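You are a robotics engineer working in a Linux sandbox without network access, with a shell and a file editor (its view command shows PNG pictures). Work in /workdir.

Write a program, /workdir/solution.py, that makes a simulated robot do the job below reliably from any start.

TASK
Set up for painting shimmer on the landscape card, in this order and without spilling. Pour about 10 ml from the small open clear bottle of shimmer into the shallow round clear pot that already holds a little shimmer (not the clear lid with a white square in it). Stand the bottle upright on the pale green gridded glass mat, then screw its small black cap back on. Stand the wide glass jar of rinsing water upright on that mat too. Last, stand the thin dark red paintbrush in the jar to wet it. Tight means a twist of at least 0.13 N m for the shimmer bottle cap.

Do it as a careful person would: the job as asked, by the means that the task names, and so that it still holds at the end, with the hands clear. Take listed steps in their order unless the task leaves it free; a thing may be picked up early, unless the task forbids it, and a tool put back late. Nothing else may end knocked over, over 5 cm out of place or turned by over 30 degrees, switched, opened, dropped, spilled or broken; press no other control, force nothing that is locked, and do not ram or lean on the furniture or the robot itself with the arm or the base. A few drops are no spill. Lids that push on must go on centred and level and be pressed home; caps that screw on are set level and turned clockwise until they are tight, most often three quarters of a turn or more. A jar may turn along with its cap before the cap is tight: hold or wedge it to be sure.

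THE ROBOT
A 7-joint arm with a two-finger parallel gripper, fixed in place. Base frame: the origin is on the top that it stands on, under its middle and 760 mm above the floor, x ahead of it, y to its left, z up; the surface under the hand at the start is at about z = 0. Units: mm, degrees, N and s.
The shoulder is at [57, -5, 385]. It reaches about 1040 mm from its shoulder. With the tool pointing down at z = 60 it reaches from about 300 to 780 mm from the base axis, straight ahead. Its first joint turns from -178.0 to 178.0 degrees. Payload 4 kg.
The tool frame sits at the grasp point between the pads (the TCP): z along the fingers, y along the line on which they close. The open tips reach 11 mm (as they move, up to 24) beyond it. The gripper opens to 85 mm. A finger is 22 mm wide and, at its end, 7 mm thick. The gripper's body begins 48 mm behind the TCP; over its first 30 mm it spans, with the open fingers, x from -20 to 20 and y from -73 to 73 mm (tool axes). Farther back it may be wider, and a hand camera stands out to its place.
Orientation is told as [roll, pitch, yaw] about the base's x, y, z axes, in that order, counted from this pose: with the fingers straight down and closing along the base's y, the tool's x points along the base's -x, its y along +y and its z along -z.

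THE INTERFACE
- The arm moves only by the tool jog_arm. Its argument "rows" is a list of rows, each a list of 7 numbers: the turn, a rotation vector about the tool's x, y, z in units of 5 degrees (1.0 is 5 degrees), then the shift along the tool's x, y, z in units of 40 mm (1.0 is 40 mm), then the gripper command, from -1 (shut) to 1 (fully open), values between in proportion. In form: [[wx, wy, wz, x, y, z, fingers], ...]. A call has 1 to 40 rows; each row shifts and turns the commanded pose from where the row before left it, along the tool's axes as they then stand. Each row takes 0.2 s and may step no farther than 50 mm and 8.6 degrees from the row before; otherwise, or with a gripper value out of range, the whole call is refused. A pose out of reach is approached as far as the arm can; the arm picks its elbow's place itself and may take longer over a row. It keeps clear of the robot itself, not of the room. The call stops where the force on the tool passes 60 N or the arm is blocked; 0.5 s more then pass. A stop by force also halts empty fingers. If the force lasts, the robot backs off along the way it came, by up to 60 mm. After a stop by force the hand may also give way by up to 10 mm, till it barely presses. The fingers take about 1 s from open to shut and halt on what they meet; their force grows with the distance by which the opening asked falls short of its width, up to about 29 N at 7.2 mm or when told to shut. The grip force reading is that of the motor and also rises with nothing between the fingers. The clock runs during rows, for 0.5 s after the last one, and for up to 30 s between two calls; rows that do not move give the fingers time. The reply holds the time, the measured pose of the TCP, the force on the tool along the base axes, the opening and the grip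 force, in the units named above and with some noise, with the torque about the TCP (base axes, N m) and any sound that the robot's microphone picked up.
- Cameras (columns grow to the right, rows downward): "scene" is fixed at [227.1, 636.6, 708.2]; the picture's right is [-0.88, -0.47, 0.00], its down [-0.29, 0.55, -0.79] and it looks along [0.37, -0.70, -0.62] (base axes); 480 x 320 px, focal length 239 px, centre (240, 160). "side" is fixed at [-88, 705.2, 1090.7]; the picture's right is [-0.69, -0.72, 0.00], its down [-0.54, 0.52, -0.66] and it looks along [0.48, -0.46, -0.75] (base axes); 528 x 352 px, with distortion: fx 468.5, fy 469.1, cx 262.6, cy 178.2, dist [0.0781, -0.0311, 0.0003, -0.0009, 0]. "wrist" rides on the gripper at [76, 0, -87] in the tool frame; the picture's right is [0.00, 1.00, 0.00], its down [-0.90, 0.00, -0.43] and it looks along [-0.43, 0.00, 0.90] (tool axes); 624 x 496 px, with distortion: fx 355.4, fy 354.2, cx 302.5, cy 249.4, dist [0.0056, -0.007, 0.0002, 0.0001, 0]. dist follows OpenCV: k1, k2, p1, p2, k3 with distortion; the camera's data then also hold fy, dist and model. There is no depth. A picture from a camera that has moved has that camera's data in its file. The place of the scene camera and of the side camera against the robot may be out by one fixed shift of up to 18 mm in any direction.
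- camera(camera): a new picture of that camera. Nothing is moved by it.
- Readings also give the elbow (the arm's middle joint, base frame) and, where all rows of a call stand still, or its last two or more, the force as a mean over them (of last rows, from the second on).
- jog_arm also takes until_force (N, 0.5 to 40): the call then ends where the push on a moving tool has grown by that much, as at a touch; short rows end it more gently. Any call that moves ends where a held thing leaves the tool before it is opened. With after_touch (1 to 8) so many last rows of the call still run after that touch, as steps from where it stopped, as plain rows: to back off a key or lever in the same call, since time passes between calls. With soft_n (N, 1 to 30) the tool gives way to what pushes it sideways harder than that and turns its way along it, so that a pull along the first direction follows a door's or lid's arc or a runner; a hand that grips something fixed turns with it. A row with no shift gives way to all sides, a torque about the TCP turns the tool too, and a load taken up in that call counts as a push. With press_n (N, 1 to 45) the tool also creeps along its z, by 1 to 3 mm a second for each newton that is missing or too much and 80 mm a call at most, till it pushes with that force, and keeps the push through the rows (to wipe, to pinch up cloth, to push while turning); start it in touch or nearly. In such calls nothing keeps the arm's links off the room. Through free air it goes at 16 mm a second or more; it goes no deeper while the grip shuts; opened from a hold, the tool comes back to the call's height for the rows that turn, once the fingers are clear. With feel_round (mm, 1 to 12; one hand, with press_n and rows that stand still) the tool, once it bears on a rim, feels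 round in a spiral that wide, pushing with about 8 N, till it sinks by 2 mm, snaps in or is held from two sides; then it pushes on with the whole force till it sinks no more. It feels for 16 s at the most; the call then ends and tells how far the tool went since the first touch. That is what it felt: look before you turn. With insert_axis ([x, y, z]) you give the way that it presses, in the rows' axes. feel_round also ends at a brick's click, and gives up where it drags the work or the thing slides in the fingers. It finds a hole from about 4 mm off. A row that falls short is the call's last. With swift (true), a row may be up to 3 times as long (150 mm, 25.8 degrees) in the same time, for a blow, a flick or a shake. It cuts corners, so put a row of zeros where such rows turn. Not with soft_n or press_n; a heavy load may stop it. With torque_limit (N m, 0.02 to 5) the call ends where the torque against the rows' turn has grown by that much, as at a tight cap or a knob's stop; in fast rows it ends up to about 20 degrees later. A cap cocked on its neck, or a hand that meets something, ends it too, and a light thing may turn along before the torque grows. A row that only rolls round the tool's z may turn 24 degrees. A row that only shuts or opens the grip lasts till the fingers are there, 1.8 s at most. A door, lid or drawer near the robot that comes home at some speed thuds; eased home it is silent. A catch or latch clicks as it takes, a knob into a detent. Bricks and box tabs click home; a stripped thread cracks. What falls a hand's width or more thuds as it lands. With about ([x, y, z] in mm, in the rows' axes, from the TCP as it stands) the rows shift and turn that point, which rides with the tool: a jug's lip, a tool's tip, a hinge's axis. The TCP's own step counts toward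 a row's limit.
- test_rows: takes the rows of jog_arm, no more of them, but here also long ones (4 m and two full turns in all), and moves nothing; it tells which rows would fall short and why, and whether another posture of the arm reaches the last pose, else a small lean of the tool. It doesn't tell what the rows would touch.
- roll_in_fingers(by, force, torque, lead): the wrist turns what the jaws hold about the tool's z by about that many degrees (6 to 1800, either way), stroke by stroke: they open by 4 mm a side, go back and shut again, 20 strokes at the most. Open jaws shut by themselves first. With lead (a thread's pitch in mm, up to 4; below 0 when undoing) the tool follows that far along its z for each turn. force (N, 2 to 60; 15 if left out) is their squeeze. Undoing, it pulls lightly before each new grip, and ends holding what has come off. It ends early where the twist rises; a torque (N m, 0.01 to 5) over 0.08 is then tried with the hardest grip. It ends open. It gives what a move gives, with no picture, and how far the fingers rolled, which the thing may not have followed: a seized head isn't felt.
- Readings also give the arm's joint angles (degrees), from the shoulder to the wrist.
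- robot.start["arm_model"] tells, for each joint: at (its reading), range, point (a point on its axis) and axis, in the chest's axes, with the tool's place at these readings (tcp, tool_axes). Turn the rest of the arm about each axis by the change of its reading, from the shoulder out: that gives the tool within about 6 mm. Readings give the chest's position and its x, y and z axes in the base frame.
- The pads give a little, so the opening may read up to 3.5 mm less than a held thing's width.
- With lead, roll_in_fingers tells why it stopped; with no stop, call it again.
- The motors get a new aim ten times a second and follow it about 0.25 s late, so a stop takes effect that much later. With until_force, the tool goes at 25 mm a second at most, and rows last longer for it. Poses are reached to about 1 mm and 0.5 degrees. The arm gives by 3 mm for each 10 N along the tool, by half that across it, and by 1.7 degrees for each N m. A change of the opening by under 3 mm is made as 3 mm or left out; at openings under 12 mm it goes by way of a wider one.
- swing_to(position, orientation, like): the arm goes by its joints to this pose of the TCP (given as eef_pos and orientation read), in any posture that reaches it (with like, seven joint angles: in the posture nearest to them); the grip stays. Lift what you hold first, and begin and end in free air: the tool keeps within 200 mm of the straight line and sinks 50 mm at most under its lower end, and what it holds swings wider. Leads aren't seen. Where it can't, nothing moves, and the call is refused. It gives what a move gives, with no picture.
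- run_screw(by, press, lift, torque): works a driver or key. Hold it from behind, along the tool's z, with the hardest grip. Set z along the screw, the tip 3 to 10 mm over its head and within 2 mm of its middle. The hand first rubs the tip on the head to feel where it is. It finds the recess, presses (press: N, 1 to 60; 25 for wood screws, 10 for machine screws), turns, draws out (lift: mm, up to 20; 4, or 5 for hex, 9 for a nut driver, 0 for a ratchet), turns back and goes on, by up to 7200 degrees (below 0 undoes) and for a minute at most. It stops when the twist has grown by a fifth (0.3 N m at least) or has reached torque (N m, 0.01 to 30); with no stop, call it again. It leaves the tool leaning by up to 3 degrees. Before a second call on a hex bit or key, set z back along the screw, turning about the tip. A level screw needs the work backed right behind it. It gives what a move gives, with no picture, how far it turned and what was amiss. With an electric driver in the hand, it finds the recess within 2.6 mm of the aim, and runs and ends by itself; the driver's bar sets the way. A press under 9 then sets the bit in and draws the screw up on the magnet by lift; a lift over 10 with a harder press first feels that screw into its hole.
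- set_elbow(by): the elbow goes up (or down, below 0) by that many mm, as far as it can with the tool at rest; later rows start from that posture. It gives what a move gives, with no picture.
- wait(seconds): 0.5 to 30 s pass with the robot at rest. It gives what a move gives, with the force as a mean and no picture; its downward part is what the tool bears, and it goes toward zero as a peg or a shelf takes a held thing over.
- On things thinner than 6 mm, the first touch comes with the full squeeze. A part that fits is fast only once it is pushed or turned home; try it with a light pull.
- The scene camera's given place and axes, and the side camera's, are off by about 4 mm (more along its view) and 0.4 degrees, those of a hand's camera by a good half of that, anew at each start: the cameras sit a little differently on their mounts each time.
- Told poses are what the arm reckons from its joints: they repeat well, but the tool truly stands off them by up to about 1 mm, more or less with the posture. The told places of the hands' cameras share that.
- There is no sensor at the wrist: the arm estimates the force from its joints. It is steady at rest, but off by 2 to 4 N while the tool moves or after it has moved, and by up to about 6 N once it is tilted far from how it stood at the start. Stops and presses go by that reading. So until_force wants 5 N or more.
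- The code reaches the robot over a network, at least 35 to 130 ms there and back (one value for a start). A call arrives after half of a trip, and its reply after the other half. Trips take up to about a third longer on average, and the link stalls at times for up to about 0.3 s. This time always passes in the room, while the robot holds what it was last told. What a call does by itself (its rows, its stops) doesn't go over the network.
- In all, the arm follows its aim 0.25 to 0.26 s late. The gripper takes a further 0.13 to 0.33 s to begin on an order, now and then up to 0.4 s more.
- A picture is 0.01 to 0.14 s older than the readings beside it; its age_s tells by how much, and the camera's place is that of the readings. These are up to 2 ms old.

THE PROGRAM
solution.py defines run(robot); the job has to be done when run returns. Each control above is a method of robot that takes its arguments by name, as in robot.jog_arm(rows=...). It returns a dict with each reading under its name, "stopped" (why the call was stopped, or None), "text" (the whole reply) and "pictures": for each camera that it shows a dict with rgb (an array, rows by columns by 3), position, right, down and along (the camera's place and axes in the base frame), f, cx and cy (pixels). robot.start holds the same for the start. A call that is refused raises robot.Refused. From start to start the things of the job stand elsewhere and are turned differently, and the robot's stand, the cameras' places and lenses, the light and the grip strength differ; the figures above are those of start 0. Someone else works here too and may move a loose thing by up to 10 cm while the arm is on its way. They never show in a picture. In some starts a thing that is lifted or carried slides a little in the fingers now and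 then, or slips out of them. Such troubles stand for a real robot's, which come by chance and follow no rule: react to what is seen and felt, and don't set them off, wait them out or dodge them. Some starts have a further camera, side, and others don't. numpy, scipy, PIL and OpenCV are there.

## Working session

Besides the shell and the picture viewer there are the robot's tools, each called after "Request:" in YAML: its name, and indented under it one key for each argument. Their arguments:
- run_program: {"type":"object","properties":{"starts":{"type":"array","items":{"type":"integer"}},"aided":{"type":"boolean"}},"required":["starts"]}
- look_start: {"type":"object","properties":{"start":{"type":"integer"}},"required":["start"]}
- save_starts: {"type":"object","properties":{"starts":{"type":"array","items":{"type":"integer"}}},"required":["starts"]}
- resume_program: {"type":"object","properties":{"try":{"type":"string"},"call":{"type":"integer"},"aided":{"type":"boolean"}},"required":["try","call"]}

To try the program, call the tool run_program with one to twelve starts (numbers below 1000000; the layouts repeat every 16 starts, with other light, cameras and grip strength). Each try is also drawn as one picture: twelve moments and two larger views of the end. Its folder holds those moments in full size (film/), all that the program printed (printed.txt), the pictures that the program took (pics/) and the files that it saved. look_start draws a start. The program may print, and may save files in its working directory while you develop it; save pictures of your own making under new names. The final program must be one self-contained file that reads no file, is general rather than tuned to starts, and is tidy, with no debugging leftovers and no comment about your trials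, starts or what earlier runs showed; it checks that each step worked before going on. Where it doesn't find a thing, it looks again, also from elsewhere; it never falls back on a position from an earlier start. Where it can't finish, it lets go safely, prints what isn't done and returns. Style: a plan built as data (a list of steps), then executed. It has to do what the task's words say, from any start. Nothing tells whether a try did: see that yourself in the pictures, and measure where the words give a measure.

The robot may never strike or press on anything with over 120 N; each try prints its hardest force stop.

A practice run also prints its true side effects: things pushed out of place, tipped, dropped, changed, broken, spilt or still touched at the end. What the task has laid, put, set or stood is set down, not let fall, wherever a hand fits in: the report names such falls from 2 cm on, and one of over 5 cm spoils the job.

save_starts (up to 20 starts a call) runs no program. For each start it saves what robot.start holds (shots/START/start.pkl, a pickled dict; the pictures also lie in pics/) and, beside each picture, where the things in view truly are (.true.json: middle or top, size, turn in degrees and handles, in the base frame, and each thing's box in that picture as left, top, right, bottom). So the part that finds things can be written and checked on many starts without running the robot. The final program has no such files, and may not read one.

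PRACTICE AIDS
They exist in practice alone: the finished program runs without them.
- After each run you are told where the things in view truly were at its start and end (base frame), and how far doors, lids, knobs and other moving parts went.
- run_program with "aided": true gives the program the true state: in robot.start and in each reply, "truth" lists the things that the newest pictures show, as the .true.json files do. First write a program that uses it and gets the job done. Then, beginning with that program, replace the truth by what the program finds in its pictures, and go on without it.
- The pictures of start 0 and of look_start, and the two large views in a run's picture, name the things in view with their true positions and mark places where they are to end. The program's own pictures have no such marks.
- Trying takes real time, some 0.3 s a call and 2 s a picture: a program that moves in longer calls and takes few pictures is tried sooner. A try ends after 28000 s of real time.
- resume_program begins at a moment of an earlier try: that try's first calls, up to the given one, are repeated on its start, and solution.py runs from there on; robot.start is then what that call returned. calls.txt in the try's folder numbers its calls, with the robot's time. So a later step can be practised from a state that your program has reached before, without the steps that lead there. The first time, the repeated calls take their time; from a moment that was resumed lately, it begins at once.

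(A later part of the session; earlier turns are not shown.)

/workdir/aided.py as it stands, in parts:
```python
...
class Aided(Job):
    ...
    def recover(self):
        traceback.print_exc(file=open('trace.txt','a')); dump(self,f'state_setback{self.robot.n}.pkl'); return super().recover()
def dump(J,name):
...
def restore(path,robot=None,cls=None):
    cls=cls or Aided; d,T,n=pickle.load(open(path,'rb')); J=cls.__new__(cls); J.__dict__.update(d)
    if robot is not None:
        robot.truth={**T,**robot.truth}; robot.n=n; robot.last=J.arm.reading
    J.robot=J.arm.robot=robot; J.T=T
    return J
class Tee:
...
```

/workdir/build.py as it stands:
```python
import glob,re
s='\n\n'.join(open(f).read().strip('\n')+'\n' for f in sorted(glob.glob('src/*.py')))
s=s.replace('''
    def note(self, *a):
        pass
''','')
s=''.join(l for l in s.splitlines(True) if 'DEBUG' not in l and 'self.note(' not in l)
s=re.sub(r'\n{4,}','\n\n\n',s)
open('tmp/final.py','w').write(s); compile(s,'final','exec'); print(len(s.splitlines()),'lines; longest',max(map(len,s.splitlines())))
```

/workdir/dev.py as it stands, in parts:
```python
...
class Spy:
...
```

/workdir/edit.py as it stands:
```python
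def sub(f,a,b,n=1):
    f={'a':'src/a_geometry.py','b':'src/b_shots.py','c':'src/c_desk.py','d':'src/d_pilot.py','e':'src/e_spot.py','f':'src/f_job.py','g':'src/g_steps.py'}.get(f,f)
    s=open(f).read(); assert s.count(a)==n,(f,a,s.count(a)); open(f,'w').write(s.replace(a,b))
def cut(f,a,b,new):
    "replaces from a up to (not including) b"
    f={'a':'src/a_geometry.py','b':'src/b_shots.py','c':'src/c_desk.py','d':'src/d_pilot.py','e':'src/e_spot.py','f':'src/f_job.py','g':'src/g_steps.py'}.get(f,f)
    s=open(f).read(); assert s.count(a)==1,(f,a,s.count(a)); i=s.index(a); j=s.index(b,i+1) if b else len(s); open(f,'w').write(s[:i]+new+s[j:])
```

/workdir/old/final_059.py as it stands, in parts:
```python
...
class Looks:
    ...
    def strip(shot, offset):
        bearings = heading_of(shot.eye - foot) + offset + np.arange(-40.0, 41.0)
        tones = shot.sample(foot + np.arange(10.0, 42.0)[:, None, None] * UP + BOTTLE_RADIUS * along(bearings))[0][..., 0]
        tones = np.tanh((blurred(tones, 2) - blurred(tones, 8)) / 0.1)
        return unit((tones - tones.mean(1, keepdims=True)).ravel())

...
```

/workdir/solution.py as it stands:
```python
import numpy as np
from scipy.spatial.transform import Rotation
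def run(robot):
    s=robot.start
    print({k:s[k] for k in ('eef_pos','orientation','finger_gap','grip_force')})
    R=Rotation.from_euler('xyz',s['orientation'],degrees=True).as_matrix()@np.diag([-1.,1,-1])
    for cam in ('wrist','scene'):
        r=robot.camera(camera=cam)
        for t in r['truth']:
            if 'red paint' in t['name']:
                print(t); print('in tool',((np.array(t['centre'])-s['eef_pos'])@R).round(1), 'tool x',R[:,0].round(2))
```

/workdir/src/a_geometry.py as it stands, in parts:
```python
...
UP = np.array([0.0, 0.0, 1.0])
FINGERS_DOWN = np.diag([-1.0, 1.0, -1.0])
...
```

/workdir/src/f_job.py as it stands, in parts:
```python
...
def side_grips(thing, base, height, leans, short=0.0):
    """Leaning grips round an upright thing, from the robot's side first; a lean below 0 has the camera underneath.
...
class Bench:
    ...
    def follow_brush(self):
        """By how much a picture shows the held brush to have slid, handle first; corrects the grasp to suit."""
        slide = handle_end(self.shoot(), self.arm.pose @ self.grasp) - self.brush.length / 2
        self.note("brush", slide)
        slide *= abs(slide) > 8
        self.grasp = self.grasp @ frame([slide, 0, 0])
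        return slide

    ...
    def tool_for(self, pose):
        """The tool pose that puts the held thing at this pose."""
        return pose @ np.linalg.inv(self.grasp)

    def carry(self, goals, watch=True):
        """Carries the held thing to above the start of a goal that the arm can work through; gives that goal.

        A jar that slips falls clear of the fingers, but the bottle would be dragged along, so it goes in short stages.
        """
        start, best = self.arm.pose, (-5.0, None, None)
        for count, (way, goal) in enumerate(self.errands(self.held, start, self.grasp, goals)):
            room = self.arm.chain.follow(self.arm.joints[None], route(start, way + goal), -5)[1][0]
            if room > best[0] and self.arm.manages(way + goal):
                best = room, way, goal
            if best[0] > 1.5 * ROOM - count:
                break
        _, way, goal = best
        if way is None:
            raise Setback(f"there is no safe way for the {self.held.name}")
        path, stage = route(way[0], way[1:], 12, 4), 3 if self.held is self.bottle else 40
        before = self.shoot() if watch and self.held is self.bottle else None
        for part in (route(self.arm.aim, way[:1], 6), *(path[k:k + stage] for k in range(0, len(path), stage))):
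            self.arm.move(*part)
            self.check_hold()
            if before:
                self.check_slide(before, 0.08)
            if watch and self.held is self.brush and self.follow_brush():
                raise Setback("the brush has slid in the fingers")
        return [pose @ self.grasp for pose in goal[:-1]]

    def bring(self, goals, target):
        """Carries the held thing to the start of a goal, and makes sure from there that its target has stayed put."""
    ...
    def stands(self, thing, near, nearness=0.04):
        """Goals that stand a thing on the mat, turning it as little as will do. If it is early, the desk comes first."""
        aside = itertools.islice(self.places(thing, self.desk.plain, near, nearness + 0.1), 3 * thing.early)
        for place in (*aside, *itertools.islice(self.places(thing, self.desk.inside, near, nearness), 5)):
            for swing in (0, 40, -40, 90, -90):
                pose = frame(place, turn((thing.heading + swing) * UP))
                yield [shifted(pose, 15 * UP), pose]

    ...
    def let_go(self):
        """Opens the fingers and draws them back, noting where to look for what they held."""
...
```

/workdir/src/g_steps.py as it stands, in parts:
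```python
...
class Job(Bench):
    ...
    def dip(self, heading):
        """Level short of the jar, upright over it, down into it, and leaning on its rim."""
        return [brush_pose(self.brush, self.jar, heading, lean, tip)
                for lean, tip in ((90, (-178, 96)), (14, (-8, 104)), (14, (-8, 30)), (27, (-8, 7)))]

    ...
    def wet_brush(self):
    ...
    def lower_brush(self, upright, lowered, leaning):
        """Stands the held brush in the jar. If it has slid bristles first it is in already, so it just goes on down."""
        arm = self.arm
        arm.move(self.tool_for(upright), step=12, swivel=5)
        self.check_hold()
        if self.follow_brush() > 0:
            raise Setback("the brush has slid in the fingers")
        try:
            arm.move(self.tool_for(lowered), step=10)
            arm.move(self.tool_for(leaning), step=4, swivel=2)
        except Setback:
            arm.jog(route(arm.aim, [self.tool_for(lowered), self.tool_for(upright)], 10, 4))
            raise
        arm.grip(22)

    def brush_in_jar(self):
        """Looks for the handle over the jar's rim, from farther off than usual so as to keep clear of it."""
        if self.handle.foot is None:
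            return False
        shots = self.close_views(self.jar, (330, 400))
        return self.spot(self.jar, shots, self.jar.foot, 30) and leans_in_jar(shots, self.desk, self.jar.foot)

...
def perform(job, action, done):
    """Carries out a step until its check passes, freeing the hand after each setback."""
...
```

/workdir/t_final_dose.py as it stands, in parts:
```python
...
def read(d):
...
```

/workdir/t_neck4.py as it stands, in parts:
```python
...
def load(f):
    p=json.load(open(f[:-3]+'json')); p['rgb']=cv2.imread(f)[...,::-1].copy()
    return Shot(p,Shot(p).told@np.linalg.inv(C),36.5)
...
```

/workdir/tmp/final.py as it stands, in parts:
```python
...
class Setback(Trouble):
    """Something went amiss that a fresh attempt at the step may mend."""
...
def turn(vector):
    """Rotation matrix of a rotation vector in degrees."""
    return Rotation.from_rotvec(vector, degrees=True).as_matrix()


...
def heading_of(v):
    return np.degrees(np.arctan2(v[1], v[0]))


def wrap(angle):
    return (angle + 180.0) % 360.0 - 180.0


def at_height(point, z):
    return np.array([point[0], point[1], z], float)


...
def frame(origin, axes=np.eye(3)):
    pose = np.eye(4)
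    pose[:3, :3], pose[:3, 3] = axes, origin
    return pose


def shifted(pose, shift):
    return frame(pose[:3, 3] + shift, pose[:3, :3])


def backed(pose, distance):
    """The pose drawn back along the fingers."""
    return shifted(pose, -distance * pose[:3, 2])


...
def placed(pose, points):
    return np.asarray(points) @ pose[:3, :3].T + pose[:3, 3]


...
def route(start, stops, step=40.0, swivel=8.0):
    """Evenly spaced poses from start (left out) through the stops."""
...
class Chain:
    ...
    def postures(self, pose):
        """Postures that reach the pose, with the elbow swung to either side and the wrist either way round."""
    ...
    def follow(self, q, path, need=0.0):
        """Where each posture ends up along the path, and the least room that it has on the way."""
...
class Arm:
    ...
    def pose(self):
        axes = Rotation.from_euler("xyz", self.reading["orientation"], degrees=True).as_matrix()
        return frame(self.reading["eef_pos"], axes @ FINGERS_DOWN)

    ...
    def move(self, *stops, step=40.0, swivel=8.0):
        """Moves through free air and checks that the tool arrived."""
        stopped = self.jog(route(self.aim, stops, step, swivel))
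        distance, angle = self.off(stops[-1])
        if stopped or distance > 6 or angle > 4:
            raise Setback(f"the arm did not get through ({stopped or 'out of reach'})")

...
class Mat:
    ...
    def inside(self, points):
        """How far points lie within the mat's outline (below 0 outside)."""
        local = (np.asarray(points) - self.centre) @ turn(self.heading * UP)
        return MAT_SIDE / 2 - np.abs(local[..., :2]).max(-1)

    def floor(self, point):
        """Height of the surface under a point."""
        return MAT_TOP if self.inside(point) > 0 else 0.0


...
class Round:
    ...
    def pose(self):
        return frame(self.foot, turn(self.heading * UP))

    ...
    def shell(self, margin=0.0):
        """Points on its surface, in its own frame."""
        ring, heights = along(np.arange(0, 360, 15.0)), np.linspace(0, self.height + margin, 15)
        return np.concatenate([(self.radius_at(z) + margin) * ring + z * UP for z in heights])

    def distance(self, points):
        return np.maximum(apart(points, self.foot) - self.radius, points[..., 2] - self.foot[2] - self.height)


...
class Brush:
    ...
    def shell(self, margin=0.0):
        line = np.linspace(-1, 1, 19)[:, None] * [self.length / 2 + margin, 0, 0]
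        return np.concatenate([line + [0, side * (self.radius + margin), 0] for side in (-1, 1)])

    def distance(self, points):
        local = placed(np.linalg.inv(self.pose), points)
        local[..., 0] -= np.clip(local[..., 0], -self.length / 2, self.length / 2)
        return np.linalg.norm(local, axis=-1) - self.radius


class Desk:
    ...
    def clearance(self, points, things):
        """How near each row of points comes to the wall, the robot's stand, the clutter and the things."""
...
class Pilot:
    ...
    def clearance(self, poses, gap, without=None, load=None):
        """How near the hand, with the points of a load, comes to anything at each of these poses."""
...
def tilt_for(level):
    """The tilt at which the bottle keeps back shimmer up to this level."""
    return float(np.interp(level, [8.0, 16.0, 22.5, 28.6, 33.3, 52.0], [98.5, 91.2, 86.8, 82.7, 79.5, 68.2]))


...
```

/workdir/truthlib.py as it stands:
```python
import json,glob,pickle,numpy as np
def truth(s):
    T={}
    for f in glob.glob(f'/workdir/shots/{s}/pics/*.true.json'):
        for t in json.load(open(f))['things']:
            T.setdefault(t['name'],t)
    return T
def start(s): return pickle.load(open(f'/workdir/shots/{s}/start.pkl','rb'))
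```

```bash
cd /workdir && cp old/final_059.py solution.py && python - <<'E'
import glob,re,collections
rows=[]
for f in sorted(glob.glob('runs/0[3-9]*_start*/log.txt')):
    L=open(f).read().split('\n')
    for i,l in enumerate(L):
        if l.startswith('Setback') and ('not to be seen' in l or 'met something' in l or 'not firmly' in l or 'been turned' in l):
            prev=[x for x in L[max(0,i-12):i] if x.startswith('#')]
            cam=[x for x in prev if ' camera ' in x]
            nxt=[x.strip() for x in L[i:i+25] if 'SPOT' in x][:2]
            last=prev[-1]
            m=re.search(r'gap ([\d.]+)',last)
            print(f.split('/')[1][:16].ljust(17),l[13:60].ljust(48),'| last:',(last.split()[-1] if 'camera' in last else 'jog %s gap %s'%(last.split()[2],m and m.group(1))),'|',[re.sub(r'\s+',' ',x)[5:] for x in nxt][:1])
E
```

```text
032_start112      shimmer bottle is not to be seen in its place.   | last: seat_cap:bring | ['bottle 30 ok [0.81] [0.5 0.7]']
054_start112      shimmer pot is not to be seen in its place.      | last: pour:bring | ['bottle 30 ok [0.84] [-0.1 -0.1]']
056_start300017   red paintbrush is not firmly in the fingers.     | last: jog 1 gap 0.0 | ['paintbrush 30 MISS [-22.6 61. ]']
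056_start300085   rinsing jar is not to be seen in its place.      | last: stand_jar:reach_for | ['jar 30 ok [0.56, 0.16] [0.1 1.8]']
056_start300085   rinsing jar is not firmly in the fingers.        | last: jog 26 gap 63.2 | ['jar 30 MISS [0.16, 0.15] [ 26.7 -52.2]']
056_start300204   red paintbrush is not firmly in the fingers.     | last: jog 1 gap 0.0 | ['paintbrush 30 MISS [-30.8 -67.2]']
058_start15012    shimmer bottle is not to be seen in its place.   | last: seat_cap:bring | ['bottle 30 ok [0.76] [-0.1 0.4]']
058_start200068   red paintbrush is not firmly in the fingers.     | last: jog 1 gap 4.4 | ['paintbrush 30 ok [-0.2 1. ]']
062_start15012    red paintbrush is not firmly in the fingers.     | last: jog 1 gap 0.0 | ['paintbrush 30 MISS [ 93. -10.1]']
```

```bash
cd /workdir && python - <<'E'
import glob,pickle,numpy as np,os
names=['shimmer bottle','shimmer bottle cap','clear shimmer pot','rinsing jar','fine red paintbrush']
n=0
for d in sorted(glob.glob('runs/0[2-9]*_start*')):
    pk=sorted(glob.glob(d+'/*_wrist.pkl'))
    if not pk: continue
    last={}; gripped={}; has=False
    for f in pk:
        x=pickle.load(open(f,'rb')); r=x['reading']; T={t['name']:t for t in x['truth'] or []}
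        has|=bool(T)
        for k in names:
            if k in T:
                c=np.array(T[k]['centre']); dist=np.linalg.norm(c-r['eef_pos'])
                if k in last:
                    c0,tag0,d0,g0,n0=last[k]; move=np.linalg.norm((c-c0)[:2])
                    if 12<move<110 and g0>80 and r['finger_gap']>80 and abs(c[2]-c0[2])<6 and not(k=='shimmer bottle cap' and c[2]>30):
                        print(d[5:].ljust(17),k[-10:].ljust(10),round(move),f'#{n0}',tag0[:32],round(d0),'->',f'#{os.path.basename(f)[:3]}',x['tag'][:32],round(dist))
                last[k]=(c,x['tag'],dist,r['finger_gap'],os.path.basename(f)[:3])
    n+=has
print(n)
E
```

```text
032_start120      paintbrush 68 #192 wet_brush:reach_for 113 -> #205 wet_brush/paintbrush:close_views 170
034_start16006    paintbrush 74 #185 wet_brush:reach_for 114 -> #202 wet_brush/paintbrush:close_views 158
034_start64009    paintbrush 69 #179 wet_brush:reach_for 113 -> #192 wet_brush/paintbrush:close_views 173
034_start6404     paintbrush 73 #180 wet_brush:reach_for 114 -> #193 wet_brush/paintbrush:close_views 128
056_start300017   paintbrush 64 #308 wet_brush:reach_for 113 -> #321 wet_brush/paintbrush:close_views 173
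056_start300034   mer bottle 96 #097 stand_bottle:reach_for 84 -> #111 stand_bottle/bottle:close_views 141
056_start300204   paintbrush 74 #241 wet_brush:reach_for 113 -> #254 wet_brush/paintbrush:close_views 173
062_start15012    paintbrush 94 #330 wet_brush:reach_for 114 -> #343 wet_brush/paintbrush:close_views 128
062_start400051   insing jar 34 #303 stand_jar:reach_for 99 -> #317 stand_jar/jar:close_views 169
124
```

```bash
cd /workdir && cat > tmp/res1.py <<'E'
import sys
sys.path.insert(0,'/workdir')
from aided import *
def run(robot):
    r=Spy(robot); out=sys.stdout; sys.stdout=tee=Tee(open('log.txt','w',buffering=1))
    J=restore('/workdir/runs/062_start400068/state_stand_jar.pkl',r); J.tag='wet_brush'
    a=J.arm; a.reading=r.last=robot.start; a.aim=a.pose; a.opening=0; J.opening=22
    b=J.brush; b.shots=None; b.foot=np.array([317.,598,5]); b.heading=-4.0
    J.held=b; J.grasp=np.linalg.inv(a.pose)@shifted(b.pose,17.3*UP); J.grasp[1,3]=0
    first=[True]
    def act(J):
        if first[0]:
            first[0]=False; J.bring(J.dips,J.jar); print('NO ALARM')
        else: J.wet_brush()
    try: perform(J,act,Job.brush_in_jar); tee.keep.append('done')
    except Exception as e: traceback.print_exc(file=open('trace.txt','a')); tee.keep.append(repr(e))
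    sys.stdout=out; print(tee.keep)
E
cp tmp/res1.py solution.py
```

```text
(no output)
```

Request:
resume_program:
  try: "runs/059_start400068"
  call: 337
  aided: true

```text
start 400068: the program ran to its end; ended at 572 s after 49 calls; force stops 0; side effects: none; picture: runs/064_start400068/film.png
truly, at the start (base frame, mm): shimmer bottle middle [578.0, 170.0, 37.0], turned 7.0 degrees; clear shimmer pot middle [379.0, 509.0, 15.0], turned -153.0 degrees; glass craft mat middle [290.0, 467.0, 3.0], turned -90.0 degrees; rinsing jar middle [574.0, 527.0, 37.0], turned -142.0 degrees; fine red paintbrush middle [317.0, 598.0, 7.0], turned 176.0 degrees; shimmer bottle cap middle [30.0, 350.0, 7.0], turned -90.0 degrees; landscape card middle [298.0, 412.0, 7.0], turned -136.0 degrees; cloud stencil pack middle [272.0, 226.0, 4.0], turned -81.0 degrees; red rubber stamp strip middle [277.0, 206.0, 2.0], turned -99.0 degrees
truly, at the end (base frame, mm): shimmer bottle middle [427.0, 431.0, 42.0], turned -76.0 degrees; clear shimmer pot middle [379.0, 509.0, 15.0], turned -153.0 degrees; glass craft mat middle [290.0, 467.0, 3.0], turned -90.0 degrees; rinsing jar middle [221.0, 493.0, 42.0], turned -142.0 degrees; fine red paintbrush middle [246.0, 487.0, 78.0], turned 162.0 degrees; landscape card middle [298.0, 412.0, 7.0], turned -136.0 degrees; shimmer bottle cap middle [427.0, 431.0, 75.0], turned 146.0 degrees; cloud stencil pack middle [272.0, 226.0, 4.0], turned -81.0 degrees; red rubber stamp strip middle [277.0, 206.0, 2.0], turned -99.0 degrees; ochre pastel lid middle [351.0, 727.0, 12.0], turned -4.0 degrees; ochre pastel pan middle [351.0, 727.0, 7.0], turned -4.0 degrees; empty cellophane sleeve middle [242.0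, 799.0, 1.0], its own corners [[169.0, 824.0, 0.0], [190.0, 742.0, 1.0], [316.0, 774.0, 2.0], [295.0, 856.0, 2.0]], 100% lying open
['Setback: the brush has slid in the fingers.', 'done']
```

```bash
cd /workdir && python - <<'E'
from edit import *
sub('f','raise Setback("the brush has slid in the fingers")','raise Setback("the brush sits wrongly in the fingers")')
sub('g','raise Setback("the brush has slid in the fingers")','raise Setback("the brush sits wrongly in the fingers")')
sub('f','"""By how much a picture shows the held brush to have slid, handle first; corrects the grasp to suit."""','"""By how much more than planned the held brush\'s handle stands out in a picture; corrects the grasp to suit."""')
sub('g','"""Stands the held brush in the jar. If it has slid bristles first it is in already, so it just goes on down."""','"""Stands the held brush in the jar. If it has slid down in the fingers, it is in already and goes on down."""')
E
cat > tmp/res2.py <<'E'
import sys
sys.path.insert(0,'/workdir')
from aided import *
def run(robot):
    r=Spy(robot); out=sys.stdout; sys.stdout=tee=Tee(open('log.txt','w',buffering=1))
    J=restore('/workdir/runs/062_start400068/state_stand_jar.pkl',r); J.tag='wet_brush'
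    a=J.arm; a.reading=r.last=robot.start; a.aim=a.pose; a.opening=0; J.opening=22
    b=J.brush; b.shots=None; b.foot=np.array([317.,598,5]); b.heading=-4.0
    J.held=b; nominal=frame([-29,0,21],FINGERS_DOWN@turn(180*UP)); J.grasp=nominal@frame([-55.5,0,0])
    J.jar.foot=np.array([221.,493,5]); dip=J.dip(heading_of(a.pose[:3,0]))
    a.move(J.tool_for(dip[1]),step=12,swivel=5); J.grasp=nominal
    J.lower_brush(*dip[1:]); J.handle.foot=J.jar.foot; J.opening=30.; J.let_go()
    tee.keep.append(J.brush_in_jar())
    sys.stdout=out; print(tee.keep)
E
cp tmp/res2.py solution.py; grep -n "NOTE\|HELD\|Setback\|until" runs/064_start400068/log.txt | cut -c1-170
```

```text
3:  HELD red paintbrush [-55.   -0.2   0.5] 2 0.0
4:  NOTE brush -56.55
5:Setback: the brush has slid in the fingers.
10:#330 jog_arm {'until_force': 6} 14 t 514.8 [403.2, 592.4, 28.9] [0.0, 0.0, 176.2] F [-0.2, -0.6, 1.3] M [0.06, -0.3, 0.11] gap 3.7 28.8 q [50, 80, -34, 42, 37, 66, -78
23:#342 jog_arm {'until_force': 10} 5 t 530.0 [346.5, 596.0, 31.5] [0.2, 0.1, 176.0] F [-1.7, -0.2, 1.2] M [0.08, -0.49, 0.01] gap 21.8 0.0 q [53, 76, -33, 51, 37, 61, -8
24:#343 jog_arm {'until_force': 6} 3 t 531.4 [346.7, 596.5, 29.2] [0.2, 0.0, 176.0] F [-1.5, -0.7, 1.8] M [-0.07, -0.46, 0.02] gap 21.5 0.1 q [53, 76, -33, 50, 37, 61, -8
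29:  HELD red paintbrush [ 0.9 -0.   0.3] 0 0.1
30:  NOTE brush -0.17
33:  HELD red paintbrush [ 0.7 -0.3  0.5] 0 0.2
34:  NOTE brush 0.33
37:  HELD red paintbrush [ 0.5 -0.2  0.1] 0 0.1
38:  NOTE bring rinsing jar 1.04
41:  HELD red paintbrush [ 0.3 -0.2  0. ] 76 76.2
42:  NOTE brush -0.17
```

Request:
resume_program:
  try: "runs/059_start400068"
  call: 340
  aided: true

```text
start 400068: the program ran to its end; ended at 542 s after 18 calls; force stops 0; side effects: none; picture: runs/065_start400068/film.png
truly, at the start (base frame, mm): shimmer bottle middle [578.0, 170.0, 37.0], turned 7.0 degrees; clear shimmer pot middle [379.0, 509.0, 15.0], turned -153.0 degrees; glass craft mat middle [290.0, 467.0, 3.0], turned -90.0 degrees; rinsing jar middle [574.0, 527.0, 37.0], turned -142.0 degrees; fine red paintbrush middle [317.0, 598.0, 7.0], turned 176.0 degrees; shimmer bottle cap middle [30.0, 350.0, 7.0], turned -90.0 degrees; landscape card middle [298.0, 412.0, 7.0], turned -136.0 degrees; cloud stencil pack middle [272.0, 226.0, 4.0], turned -81.0 degrees; red rubber stamp strip middle [277.0, 206.0, 2.0], turned -99.0 degrees
truly, at the end (base frame, mm): shimmer bottle middle [427.0, 431.0, 42.0], turned -76.0 degrees; clear shimmer pot middle [379.0, 509.0, 15.0], turned -153.0 degrees; glass craft mat middle [290.0, 467.0, 3.0], turned -90.0 degrees; rinsing jar middle [221.0, 493.0, 42.0], turned -142.0 degrees; fine red paintbrush middle [246.0, 487.0, 78.0], turned 164.0 degrees; landscape card middle [298.0, 412.0, 7.0], turned -136.0 degrees; shimmer bottle cap middle [427.0, 431.0, 75.0], turned 146.0 degrees; cloud stencil pack middle [272.0, 226.0, 4.0], turned -81.0 degrees; red rubber stamp strip middle [277.0, 206.0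, 2.0], turned -99.0 degrees; ochre pastel lid middle [351.0, 727.0, 12.0], turned -4.0 degrees; ochre pastel pan middle [351.0, 727.0, 7.0], turned -4.0 degrees; empty cellophane sleeve middle [242.0, 799.0, 1.0], its own corners [[169.0, 824.0, 0.0], [190.0, 742.0, 1.0], [316.0, 774.0, 2.0], [295.0, 856.0, 2.0]], 100% lying open
[np.True_]
```

```bash
cd /workdir && python build.py && cp tmp/final.py solution.py && python - <<'E'
import glob,re,numpy as np
from dev import tilt_for
for f in sorted(glob.glob('runs/05[68]_start*/log.txt')+glob.glob('runs/062_start*/log.txt')):
    L=open(f).read().split('\n'); out=[]; held=None; lev=None; tilt=None
    for l in L:
        if 'HELD shimmer' in l: held=l.split(']')[1].split()
        if 'NOTE tilt' in l: tilt=(*map(float,l.split()[2:4]),held[0])
        if 'NOTE level' in l:
            v=float(l.split()[2])
            if tilt: out.append(f'[aim {tilt[0]:.1f} got {tilt[1]:.1f} true {tilt[2]} -> {v:.1f} eq {tilt_for(v)-tilt[0]:+.1f}]')
            else: out.append(f'{v:.1f}')
            tilt=None; ml=l.split()[4]
    M=[re.search(r'M \[(.*?)\]',l).group(1).split(',')[2].strip() for l in L if "'press_n': 45" in l]
    print(f[5:-8][:16].ljust(17),*out,ml,'| Mz',*M)
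E
```

```text
1780 lines; longest 126
056_start300000   36.3 [aim 83.7 got 83.6 true 84 -> 27.3 eq -0.0] [aim 84.6 got 84.8 true 85 -> 26.9 eq -0.8] [aim 85.4 got 85.6 true 86 -> 25.8 eq -0.8] 9.81 | Mz -0.08 0.18 0.18
056_start300017   33.2 33.0 [aim 85.8 got 85.8 true 86 -> 25.3 eq -0.8] 25.2 [aim 87.3 got 87.3 true 87 -> 23.3 eq -1.1] 9.23 | Mz -0.02 0.23 0.26 0.24
056_start300034   36.4 [aim 83.6 got 83.5 true 84 -> 26.8 eq +0.3] 8.9 | Mz -0.07 0.09 0.1
056_start300051   34.4 34.4 34.5 [aim 85.0 got 85.0 true 85 -> 26.1 eq -0.5] [aim 86.3 got 86.6 true 87 -> 23.6 eq -0.3] 10.01 | Mz 0.09 0.3 0.44
056_start300068   39.0 38.4 38.8 [aim 81.8 got 81.7 true 82 -> 29.7 eq +0.1] [aim 82.7 got 83.0 true 83 -> 27.4 eq +0.9] 10.84 | Mz -0.02 0.19 0.22
056_start300085   36.6 36.7 36.5 [aim 83.5 got 83.3 true 83 -> 27.6 eq -0.1] [aim 84.5 got 84.4 true 84 -> 26.9 eq -0.7] 9.0 | Mz -0.11 0.2 0.02
056_start300153   41.1 [aim 80.4 got 80.4 true 81 -> 31.4 eq +0.4] 9.06 | Mz -0.1 0.31 0.25
056_start300187   34.5 [aim 84.9 got 84.7 true 85 -> 26.2 eq -0.6] [aim 86.3 got 86.3 true 86 -> 21.9 eq +0.9] 11.67 | Mz 0.02 0.26 0.29
056_start300204   44.5 [aim 78.3 got 78.1 true 78 -> 35.9 eq -0.3] [aim 79.4 got 79.4 true 79 -> 33.0 eq +0.3] 10.7 | Mz 0.05 0.46 0.37
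056_start300221   34.0 [aim 85.2 got 85.4 true 85 -> 24.3 eq +0.3] 8.96 | Mz 0.02 0.29 0.22
056_start300238   34.2 [aim 85.1 got 84.9 true 85 -> 26.0 eq -0.6] [aim 86.5 got 86.5 true 86 -> 24.1 eq -0.8] 9.36 | Mz -0.01 0.27 0.22
056_start300255   45.7 [aim 77.5 got 77.3 true 77 -> 38.0 eq -0.9] [aim 79.1 got 79.3 true 79 -> 34.9 eq -0.5] 10.09 | Mz -0.03 0.17 0.3 0.16
058_start15012    33.2 [aim 85.8 got 85.8 true 86 -> 25.6 eq -1.0] 25.6 [aim 87.6 got 87.7 true 88 -> 20.5 eq +0.6] 11.82 | Mz 0.02 0.26 0.1
058_start200068   35.8 [aim 84.0 got 83.9 true 84 -> 26.6 eq +0.1] [aim 84.9 got 84.6 true 85 -> 25.8 eq -0.3] 9.33 | Mz -0.07 0.26 0.21 0.15
058_start200170   39.6 [aim 81.4 got 81.2 true 82 -> 29.5 eq +0.7] 9.45 | Mz 0.14 0.15 0.12 0.12
058_start300017   33.2 [aim 85.8 got 85.7 true 86 -> 25.1 eq -0.7] [aim 87.3 got 87.2 true 87 -> 21.2 eq +0.3] 11.08 | Mz -0.04 0.13 0.24
058_start300034   36.3 [aim 83.7 got 83.6 true 84 -> 28.4 eq -0.8] [aim 85.3 got 85.4 true 85 -> 25.0 eq -0.2] 10.52 | Mz -0.1 0.16 0.12
058_start300051   34.5 [aim 84.9 got 84.9 true 87 -> 22.3 eq +2.1] 11.37 | Mz 0.17 0.36 0.32
058_start300068   39.0 38.4 [aim 81.8 got 81.9 true 82 -> 28.7 eq +0.8] 9.58 | Mz 0.08 0.27 0.16
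058_start300085   36.6 [aim 83.5 got 83.4 true 83 -> 27.9 eq -0.3] [aim 84.7 got 84.6 true 85 -> 26.2 eq -0.4] 9.6 | Mz -0.11 0.1 -0.03
058_start300153   41.0 [aim 80.5 got 80.3 true 80 -> 33.0 eq -0.8] [aim 82.0 got 82.2 true 82 -> 29.7 eq -0.1] 10.55 | Mz -0.05 0.22 0.24
058_start80010    36.6 [aim 83.4 got 83.5 true 83 -> 27.7 eq -0.1] [aim 84.5 got 84.3 true 84 -> 27.3 eq -0.9] [aim 85.3 got 85.2 true 85 -> 27.1 eq -1.6] 8.88 | Mz -0.06 0.03 0.05 0.05
062_start15012    33.3 [aim 85.7 got 85.5 true 86 -> 24.2 eq -0.1] [aim 86.7 got 86.7 true 87 -> 22.7 eq +0.0] 9.88 | Mz 0.0 0.22 0.15
062_start400051   40.3 [aim 81.0 got 80.8 true 82 -> 29.6 eq +1.1] 9.95 | Mz 0.03 0.43 0.04
062_start400068   38.4 [aim 82.2 got 82.1 true 82 -> 31.0 eq -1.2] [aim 84.1 got 84.2 true 84 -> 26.5 eq +0.0] 11.13 | Mz 0.09 0.24 0.06
062_start400085   35.1 [aim 84.5 got 84.5 true 84 -> 27.0 eq -0.7] [aim 86.0 got 85.9 true 87 -> 23.7 eq +0.1] 10.67 | Mz -0.26 0.07 0.09 0.03
```

```bash
cd /workdir && cat t_plan.py; cat fake.py | head -40; grep -H "PLAN" runs/056_start*/log.txt runs/058*/log.txt runs/062*/log.txt | awk '$(NF-1)>25{print}' | cut -c6-80
```

```text
from aided import *
np.set_printoptions(precision=0,suppress=True,linewidth=200)
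Arm.manages=lambda s,x:True
def fix(J):
    for t,lk in zip(J.pilot.things,(BOTTLE,CAP,POT,JAR,None)): t.looks=lk
    J.missed=[]; J.pilot.refused=[]; J.arm.chain.limits[0,1]=112; J.level_wanted=J.level_aimed=24.; J.things=J.pilot.things[:5]; J.chart([]); return J
def state(k,st):
    for r in ('029','025','021'):
        f=f'runs/{r}_start{k}/state_{st}.pkl'
        if os.path.exists(f): return fix(restore(f))
JL=eval(os.environ.get('JL','(35,20,-20,48,-35,60)'))
if __name__=='__main__':
 for k in map(int,sys.argv[2].split(',')):
  out=[]
  for st,name,grips,op,goals in (('survey','bottle',functools.partial(side_grips,height=25,leans=(55,45,63),short=5),65,lambda:J.pours()),('stand_bottle','cap',cap_grips,50,lambda:J.cap_places()),('stand_bottle','jar',functools.partial(side_grips,height=53,leans=JL),85,lambda:J.stands(J.jar,J.jar.foot)),('stand_jar','brush',brush_grips,22,lambda:J.dips())):
    if name not in sys.argv[1]: continue
    J=(name=='jar' and state(k,'screw_cap')) or state(k,st) or (name=='jar' and state(k,'survey'))
    if not J: continue
    t=getattr(J,name); t0=time.time()
    try:
        g,w=Job.plan_grip(J,t,grips(t,J.desk.base),op,goals); hand=t.pose@g; dt=time.time()-t0
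        way,goal=next(J.errands(t,hand,np.linalg.inv(g),goals()))
        out.append(f"{name} {dt:.0f}s lean {np.degrees(np.arccos(-g[2,2]))*np.sign(g[0,0]):.0f} swing {wrap(t.heading-heading_of(t.foot-J.desk.base)):.0f} clear {J.pilot.clearance(route(backed(hand,85),[hand],12),op,t).min():.0f} lift {way[1][2,3]-hand[2,3]:.0f} corner {apart(way[1][:3,3],hand[:3,3]):.0f} short {apart(way[3][:3,3],way[4][:3,3]):.0f} sw{len(w[1])}")
    except Trouble as e: out.append(f'{name} {time.time()-t0:.0f}s FAIL')
  print(k,' | '.join(out),flush=True)
"kinematic stand-in for planning checks only"
from dev import *
from truthlib import start,truth
056_start300000/log.txt:  PLAN rinsing jar 51 s
056_start300017/log.txt:  PLAN rinsing jar 261 s
056_start300034/log.txt:  PLAN rinsing jar 65 s
056_start300068/log.txt:  PLAN rinsing jar 250 s
056_start300153/log.txt:  PLAN shimmer bottle 36 s
056_start300187/log.txt:  PLAN shimmer bottle 42 s
056_start300187/log.txt:  PLAN rinsing jar 236 s
056_start300221/log.txt:  PLAN red paintbrush 35 s
056_start300238/log.txt:  PLAN shimmer bottle 114 s
058_start15012/log.txt:  PLAN rinsing jar 349 s
058_start200068/log.txt:  PLAN rinsing jar 387 s
058_start300017/log.txt:  PLAN rinsing jar 408 s
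058_start300034/log.txt:  PLAN rinsing jar 209 s
058_start300051/log.txt:  PLAN rinsing jar 39 s
058_start300068/log.txt:  PLAN rinsing jar 450 s
062_start15012/log.txt:  PLAN rinsing jar 249 s
062_start400051/log.txt:  PLAN rinsing jar 51 s
062_start400051/log.txt:  PLAN rinsing jar 191 s
062_start400068/log.txt:  PLAN rinsing jar 261 s
```

```bash
cd /workdir && cat > t_prof.py <<'E'
from aided import *
import cProfile,pstats,collections
Arm.manages=lambda s,x:True
J=restore(sys.argv[1]); jar=J.jar
C=collections.Counter()
def plan(self,thing,grips,opening,goals):
    chain=self.arm.chain
    for ph,(need,lifts) in enumerate(((3*MARGIN,LIFTS[:1]),(MARGIN,LIFTS[:1]),(MARGIN,LIFTS[1:]),(0.0,LIFTS))):
        for thing.heading,grip in grips:
            t0=time.time(); hand=thing.pose@grip; approach=route(backed(hand,STANDOFF),[hand],12)
            if self.pilot.clearance(approach,opening,thing).min()<need or not len(chain.postures(hand)):
                C[ph,'clear']+=1; continue
            errands=list(itertools.islice(self.errands(thing,hand,np.linalg.inv(grip),goals(),lifts),12)); t1=time.time()
            C[ph,'t_err']+=t1-t0
            paths=[np.concatenate([approach[3::3],route(hand,way+goal)]) for way,goal in errands]
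            if not paths: C[ph,'nopath']+=1; continue
            way=self.pilot.way(backed(hand,STANDOFF),lambda q:np.max([chain.follow(q,path,ROOM)[1] for path in paths],0))
            C[ph,'t_way']+=time.time()-t1
            if way: return ph,grip,way
            C[ph,'noway']+=1
grips=side_grips(jar,J.desk.base,58,(35,20,-20,48,-35,60))
pr=cProfile.Profile(); pr.enable()
r=plan(J,jar,grips,85,lambda:J.stands(jar,jar.foot)); pr.disable()
print(r and (r[0],wrap(jar.heading-heading_of(jar.foot-J.desk.base)),np.degrees(np.arccos(-r[1][2,2]))),{k:round(v) for k,v in C.items()})
pstats.Stats(pr).sort_stats('cumtime').print_stats(9)
E
(timeout 560 python t_prof.py runs/062_start400068/state_screw_cap.pkl | grep -v "^$" | cut -c1-150 > tmp/p1.txt &  timeout 560 python t_prof.py runs/058_start300017/state_screw_cap.pkl | grep -v "^$" | cut -c1-150 > tmp/p2.txt; wait); cat tmp/p1.txt tmp/p2.txt
```

```text
(2, np.float64(0.0), np.float64(35.0)) {(0, 't_err'): 104, (0, 'nopath'): 65, (0, 'clear'): 85, (1, 't_err'): 115, (1, 'nopath'): 70, (1, 'clear'): 80
         29993098 function calls (29993074 primitive calls) in 220.523 seconds
   Ordered by: cumulative time
   List reduced from 281 to 9 due to restriction <9>
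   ncalls  tottime  percall  cumtime  percall filename:lineno(function)
        1    0.014    0.014  220.523  220.523 /workdir/t_prof.py:6(plan)
      148    0.055    0.000  216.747    1.465 /workdir/src/f_job.py:164(errands)
    39266    0.277    0.000  202.837    0.005 /workdir/src/f_job.py:175(passable)
    42299   13.071    0.000  188.139    0.004 /workdir/src/d_pilot.py:19(clearance)
     2716    0.006    0.000  185.400    0.068 {built-in method builtins.next}
     2724    0.098    0.000  185.392    0.068 /workdir/src/f_job.py:200(<genexpr>)
    39267    4.579    0.000  184.452    0.005 /workdir/src/d_pilot.py:30(passable)
    42299   36.561    0.001  167.429    0.004 /workdir/src/c_desk.py:142(clearance)
  1365255   60.509    0.000   60.509    0.000 {method 'reduce' of 'numpy.ufunc' objects}
(2, np.float64(0.0), np.float64(35.0)) {(0, 't_err'): 106, (0, 'nopath'): 56, (0, 'clear'): 94, (1, 't_err'): 125, (1, 'nopath'): 70, (1, 'clear'): 80
         27230964 function calls (27230940 primitive calls) in 233.657 seconds
   Ordered by: cumulative time
   List reduced from 281 to 9 due to restriction <9>
   ncalls  tottime  percall  cumtime  percall filename:lineno(function)
        1    0.014    0.014  233.657  233.657 /workdir/t_prof.py:6(plan)
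      139    0.061    0.000  230.175    1.656 /workdir/src/f_job.py:164(errands)
    33541    0.260    0.000  215.772    0.006 /workdir/src/f_job.py:175(passable)
    36713   13.783    0.000  202.261    0.006 /workdir/src/d_pilot.py:19(clearance)
     2513    0.007    0.000  198.226    0.079 {built-in method builtins.next}
     2521    0.083    0.000  198.217    0.079 /workdir/src/f_job.py:200(<genexpr>)
    33542    4.761    0.000  197.898    0.006 /workdir/src/d_pilot.py:30(passable)
    36713   40.238    0.001  180.687    0.005 /workdir/src/c_desk.py:142(clearance)
  1250233   64.819    0.000   64.819    0.000 {method 'reduce' of 'numpy.ufunc' objects}
```

```bash
cd /workdir && cat truthlib.py | head -30; python - <<'E'
import glob,re,numpy as np,pickle
from dev import *
seen={}
for d in sorted(glob.glob('runs/0[3-9]*_start*')):
    k=int(d.split('start')[1])%16
    if os.path.exists(d+'/state_survey.pkl') and int(d[5:8])>=56: seen[k]=d
print(sorted(seen))
from truthlib import truth
for k in range(16):
    try: T=truth(k)
    except Exception as e: print(k,e); continue
    m=T['glass craft mat']; R=turn(m['yaw']*UP); c=np.array(m['centre'])
    print(k,'base',((-c)@R)[:2].round(),m['yaw'],*[(n.split()[-1],tuple(((np.array(T[n]['centre'])-c)@R)[:2].round().astype(int).tolist())) for n in('shimmer bottle','clear shimmer pot','rinsing jar','fine red paintbrush','shimmer bottle cap') if n in T])
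E
```

```text
import json,glob,pickle,numpy as np
def truth(s):
    T={}
    for f in glob.glob(f'/workdir/shots/{s}/pics/*.true.json'):
        for t in json.load(open(f))['things']:
            T.setdefault(t['name'],t)
    return T
def start(s): return pickle.load(open(f'/workdir/shots/{s}/start.pkl','rb'))
[0, 1, 2, 3, 4, 5, 9, 10, 11, 12, 13, 14, 15]
0 base [-183. -340.] -45.0 ('bottle', (259, 246)) ('pot', (0, 133)) ('jar', (-52, 422)) ('paintbrush', (-88, -41))
1 base [-333. -390.] 0.0 ('bottle', (216, 236)) ('pot', (135, 62)) ('jar', (-48, 345)) ('paintbrush', (-122, 29)) ('cap', (117, -260))
2 base [-383. -290.] 0.0 ('bottle', (211, 293)) ('pot', (-84, 147)) ('jar', (-76, 368)) ('paintbrush', (-65, -125)) ('cap', (117, -260))
3 base [-383. -340.] 0.0 ('bottle', (106, 228)) ('pot', (125, 118)) ('jar', (-77, 400)) ('paintbrush', (-91, 70))
4 base [ 467. -290.] -90.0 ('bottle', (297, 288)) ('pot', (-42, 89)) ('jar', (-60, 284)) ('paintbrush', (-131, 27))
5 base [-283. -390.] 0.0 ('bottle', (336, 293)) ('pot', (-93, 51)) ('jar', (-74, 387)) ('paintbrush', (-48, -129))
6 base [-233. -340.] 0.0 ('bottle', (268, 310)) ('pot', (-108, 30)) ('jar', (-82, 378)) ('paintbrush', (44, -97)) ('cap', (117, -260))
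7 base [-383. -390.] 0.0 ('bottle', (-85, 294)) ('pot', (137, -124)) ('jar', (-90, 379)) ('paintbrush', (-73, -53))
8 base [-283. -290.] 0.0 ('bottle', (237, 289)) ('pot', (-90, 150)) ('jar', (-60, 271)) ('paintbrush', (-31, -114))
9 base [-383. -290.] 0.0 ('bottle', (-41, 221)) ('pot', (137, -80)) ('jar', (-46, 356)) ('paintbrush', (-88, -47))
10 base [-333. -290.] 0.0 ('bottle', (345, 221)) ('pot', (99, -106)) ('jar', (-63, 353)) ('paintbrush', (-43, -131)) ('cap', (117, -260))
11 base [-283. -290.] 0.0 ('bottle', (192, 270)) ('pot', (-140, 119)) ('jar', (-69, 317)) ('paintbrush', (-57, -99))
12 base [-333. -390.] 0.0 ('bottle', (96, 233)) ('pot', (133, 83)) ('jar', (-72, 343)) ('paintbrush', (51, -160)) ('cap', (117, -260))
13 base [-383. -340.] 0.0 ('bottle', (-32, 235)) ('pot', (128, -82)) ('jar', (-86, 360)) ('paintbrush', (103, -168)) ('cap', (117, -260))
14 base [-383. -290.] 0.0 ('bottle', (351, 183)) ('pot', (141, 105)) ('jar', (-87, 250)) ('paintbrush', (-89, -83)) ('cap', (117, -260))
15 base [-433. -390.] 0.0 ('bottle', (124, 240)) ('pot', (117, -130)) ('jar', (-78, 351)) ('paintbrush', (-67, -51))
```

```bash
cd /workdir && cat > t_synth.py <<'E'
"made-up layouts on recorded desks: does the planner find a way for each step? args: part, count"
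from aided import *
import copy
Arm.manages=lambda s,x:True
from truthlib import truth
def plan(self,thing,grips,opening,goals):
    chain=self.arm.chain
    for ph,need in enumerate((MARGIN,0.0)):
        for n,(thing.heading,grip) in enumerate(grips):
            hand=thing.pose@grip; approach=route(backed(hand,STANDOFF),[hand],12)
            if self.pilot.clearance(approach,opening,thing).min()<need or not len(chain.postures(hand)): continue
            errands=list(itertools.islice(self.errands(thing,hand,np.linalg.inv(grip),goals(),LIFTS),12))
            paths=[np.concatenate([approach[3::3],route(hand,way+goal)]) for way,goal in errands]
            way=paths and self.pilot.way(backed(hand,STANDOFF),lambda q:np.max([chain.follow(q,path,ROOM)[1] for path in paths],0))
            if way: return ph,n,grip,errands
desks={}
for d in sorted(glob.glob('runs/0[56]*_start*')):
    if os.path.exists(d+'/state_survey.pkl') and int(d[5:8])>=56: desks[int(d.split('start')[1])%16]=d
def make(k,i):
    J=restore(desks[k]+'/state_survey.pkl'); J.level_aimed=24.; rng=np.random.default_rng(1000*k+i)
    T=truth(k); m=T['glass craft mat']; M=frame(at_height(m['centre'],0),turn(m['yaw']*UP))
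    for t in (J.bottle,J.jar,J.pot,J.brush): t.foot=None; t.shots=None
    for t,lo,hi in ((J.jar,(-95,245),(-40,425)),(J.bottle,(-100,180),(360,320)),(J.pot,(-145,-145),(145,150)),(J.brush,(-135,-168),(105,75))):
        while True:
            p=rng.uniform(lo,hi); foot=placed(M,[*p,0]); t.foot=at_height(foot,J.desk.mat.floor(foot)); t.heading=rng.uniform(-180,180)
            sh=placed(t.pose,t.shell()); others=[o for o in J.things if o is not t and o.foot is not None]
            ins=J.desk.mat.inside(sh); local=(placed(np.linalg.inv(M),sh)-[55,8,0])@turn(-46*UP)
            if ins.min()<0<ins.max() or (t in(J.pot,J.brush) and (ins.min()<0 or (np.abs(local[:,:2])<[68,55]).all(1).any())): continue
            if J.desk.clearance((sh+6*UP)[None],[])[0]>8 and all(o.distance(sh).min()>22 for o in others): t.rel=p.round().astype(int).tolist(); break
    return J
def chain(J):
    out=[]; b=J.bottle
    def step(name,t,grips,op,goals):
        t0=time.time(); r=plan(J,t,grips(t,J.desk.base),op,goals)
        out.append(f'{name} '+(f'{r[0]}/{r[1]}' if r else f'FAIL{getattr(t,"rel","")}')+f' {time.time()-t0:.0f}s'); return r
    side=functools.partial(side_grips,height=25,leans=(55,45,63),short=5)
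    r=step('pour',b,side,65,J.pours)
    b.early=False; b.foot=next(J.stands(b,J.pot.foot))[-1][:3,3]
    step('again',b,side,65,J.pours)
    step('cap',J.cap,cap_grips,50,J.cap_places); J.cap.foot=None; b.height=77
    r=step('jar',J.jar,functools.partial(side_grips,height=58,leans=(35,20,-20,48,-35,60)),85,lambda:J.stands(J.jar,J.jar.foot))
    J.jar.foot=(r[3][0][1][-2]@np.linalg.inv(r[2]))[:3,3] if r else next(J.stands(J.jar,J.jar.foot))[-1][:3,3]
    step('brush',J.brush,brush_grips,22,J.dips)
    return out
if __name__=='__main__':
    part,first,last=map(int,sys.argv[1:4])
    for i in range(first,last):
        for k in sorted(desks)[part::2]:
            J=make(k,i); print(k,i,'pot',J.pot.rel,' | '.join(chain(J)),flush=True)
E
export OMP_NUM_THREADS=1 OPENBLAS_NUM_THREADS=1; nohup python t_synth.py 0 0 10 > tmp/s0.txt 2>&1 &
nohup python t_synth.py 1 0 10 > tmp/s1.txt 2>&1 &
sleep 560; cat tmp/s0.txt tmp/s1.txt | wc -l; cat tmp/s0.txt tmp/s1.txt | head -14; grep -h FAIL tmp/s?.txt
```

```text
11
0 0 pot [126, 96] pour 0/1 5s | again 0/10 10s | cap 0/6 5s | jar 0/0 1s | brush 0/0 1s
2 0 pot [-127, -114] pour 0/24 8s | again 0/64 121s | cap 0/0 1s | jar 0/0 1s | brush 0/0 1s
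1 0 pot [-64, -85] pour 0/1 6s | again 0/10 4s | cap 0/0 1s | jar 0/0 3s | brush 1/0 1s
3 0 pot [-19, -57] pour 0/2 2s | again 0/10 3s | cap 0/0 1s | jar 0/0 1s | brush 0/0 1s
5 0 pot [61, -120] pour 0/2 3s | again 0/1 3s | cap 0/0 1s | jar 0/0 1s | brush 0/0 1s
10 0 pot [-81, -55] pour 1/54 8s | again 0/23 27s | cap 0/0 1s | jar 0/0 2s | brush 0/1 1s
12 0 pot [-27, 105] pour 0/2 2s | again 0/11 10s | cap 0/0 1s | jar 0/15 3s | brush 0/0 1s
14 0 pot [2, -123] pour 0/1 6s | again 0/6 12s | cap 0/0 1s | jar 0/0 2s | brush 0/0 1s
1 1 pot [-84, -39] pour 0/0 1s | again 0/22 13s | cap 0/0 1s | jar 0/0 1s | brush 0/0 1s
3 1 pot [135, 144] pour 0/15 33s | again 0/20 26s | cap 0/0 1s | jar 0/0 2s | brush 0/0 1s
5 1 pot [-3, 116] pour 0/0 2s | again 0/7 7s | cap 0/1 2s | jar 0/7 3s | brush 0/0 1s
```

```bash
cd /workdir; sleep 570; wc -l tmp/s0.txt tmp/s1.txt; tail -n +3 tmp/s0.txt | head; grep -h FAIL tmp/s?.txt; which py-spy
```

```text
  19 tmp/s0.txt
  32 tmp/s1.txt
  51 total
4 0 pot [-17, -142] pour FAIL[319, 189] 545s | again 0/18 21s | cap 0/0 1s | jar 0/0 4s | brush 0/0 1s
9 0 pot [-105, 65] pour 0/1 4s | again 0/6 7s | cap 0/0 1s | jar 0/0 2s | brush 0/0 1s
11 0 pot [-51, 48] pour 0/8 9s | again 0/22 18s | cap 0/1 2s | jar 0/0 1s | brush 0/0 1s
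13 0 pot [-27, -75] pour 0/1 8s | again 0/10 6s | cap 0/0 1s | jar 0/0 2s | brush 0/0 1s
15 0 pot [-9, -74] pour 1/16 2s | again 0/6 8s | cap 0/0 1s | jar 0/0 1s | brush 0/0 1s
0 1 pot [-137, 77] pour 0/1 5s | again 0/10 7s | cap 0/6 4s | jar 0/0 3s | brush 0/4 2s
2 1 pot [-116, 7] pour 0/0 8s | again 0/10 10s | cap 0/0 1s | jar 0/0 1s | brush 0/0 1s
4 1 pot [33, -107] pour 1/8 9s | again 0/9 8s | cap 0/0 1s | jar 0/0 2s | brush 0/0 1s
9 1 pot [-33, -119] pour 0/0 4s | again 0/16 13s | cap 0/0 1s | jar 0/15 2s | brush 0/0 1s
11 1 pot [-48, -58] pour 0/0 2s | again 0/23 15s | cap 0/0 1s | jar 0/0 3s | brush 0/0 1s
4 0 pot [-17, -142] pour FAIL[319, 189] 545s | again 0/18 21s | cap 0/0 1s | jar 0/0 4s | brush 0/0 1s
10 1 pot [-87, -143] pour FAIL[261, 310] 160s | again FAIL[261, 310] 241s | cap 0/0 1s | jar 0/0 2s | brush 0/0 1swhich: no py-spy in (/usr/local/sbin:/usr/local/bin:/usr/sbin:/usr/bin:/sbin:/bin)
```

```bash
cd /workdir; sleep 575; wc -l tmp/s0.txt tmp/s1.txt | head -2; grep -h FAIL tmp/s?.txt
```

```text
  31 tmp/s0.txt
  60 tmp/s1.txt
4 0 pot [-17, -142] pour FAIL[319, 189] 545s | again 0/18 21s | cap 0/0 1s | jar 0/0 4s | brush 0/0 1s
10 1 pot [-87, -143] pour FAIL[261, 310] 160s | again FAIL[261, 310] 241s | cap 0/0 1s | jar 0/0 2s | brush 0/0 1s
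1 6 pot [-27, -40] pour FAIL[9, 292] 1s | again 0/10 3s | cap 0/0 1s | jar 0/2 1s | brush 0/0 1s
12 8 pot [-12, 134] pour FAIL[83, 256] 1s | again 0/6 4s | cap 0/0 1s | jar 0/0 4s | brush 0/0 1s
```

```bash
cd /workdir; sleep 575; wc -l tmp/s0.txt tmp/s1.txt | head -2; grep -h FAIL tmp/s?.txt
```

```text
  44 tmp/s0.txt
  60 tmp/s1.txt
4 0 pot [-17, -142] pour FAIL[319, 189] 545s | again 0/18 21s | cap 0/0 1s | jar 0/0 4s | brush 0/0 1s
9 4 pot [-139, -135] pour FAIL[306, 192] 286s | again FAIL[306, 192] 272s | cap 0/0 1s | jar 0/0 1s | brush 0/0 1s
0 6 pot [-109, -130] pour FAIL[210, 226] 9s | again FAIL[210, 226] 12s | cap 0/6 4s | jar 0/0 2s | brush 0/0 1s
10 1 pot [-87, -143] pour FAIL[261, 310] 160s | again FAIL[261, 310] 241s | cap 0/0 1s | jar 0/0 2s | brush 0/0 1s
1 6 pot [-27, -40] pour FAIL[9, 292] 1s | again 0/10 3s | cap 0/0 1s | jar 0/2 1s | brush 0/0 1s
12 8 pot [-12, 134] pour FAIL[83, 256] 1s | again 0/6 4s | cap 0/0 1s | jar 0/0 4s | brush 0/0 1s
```

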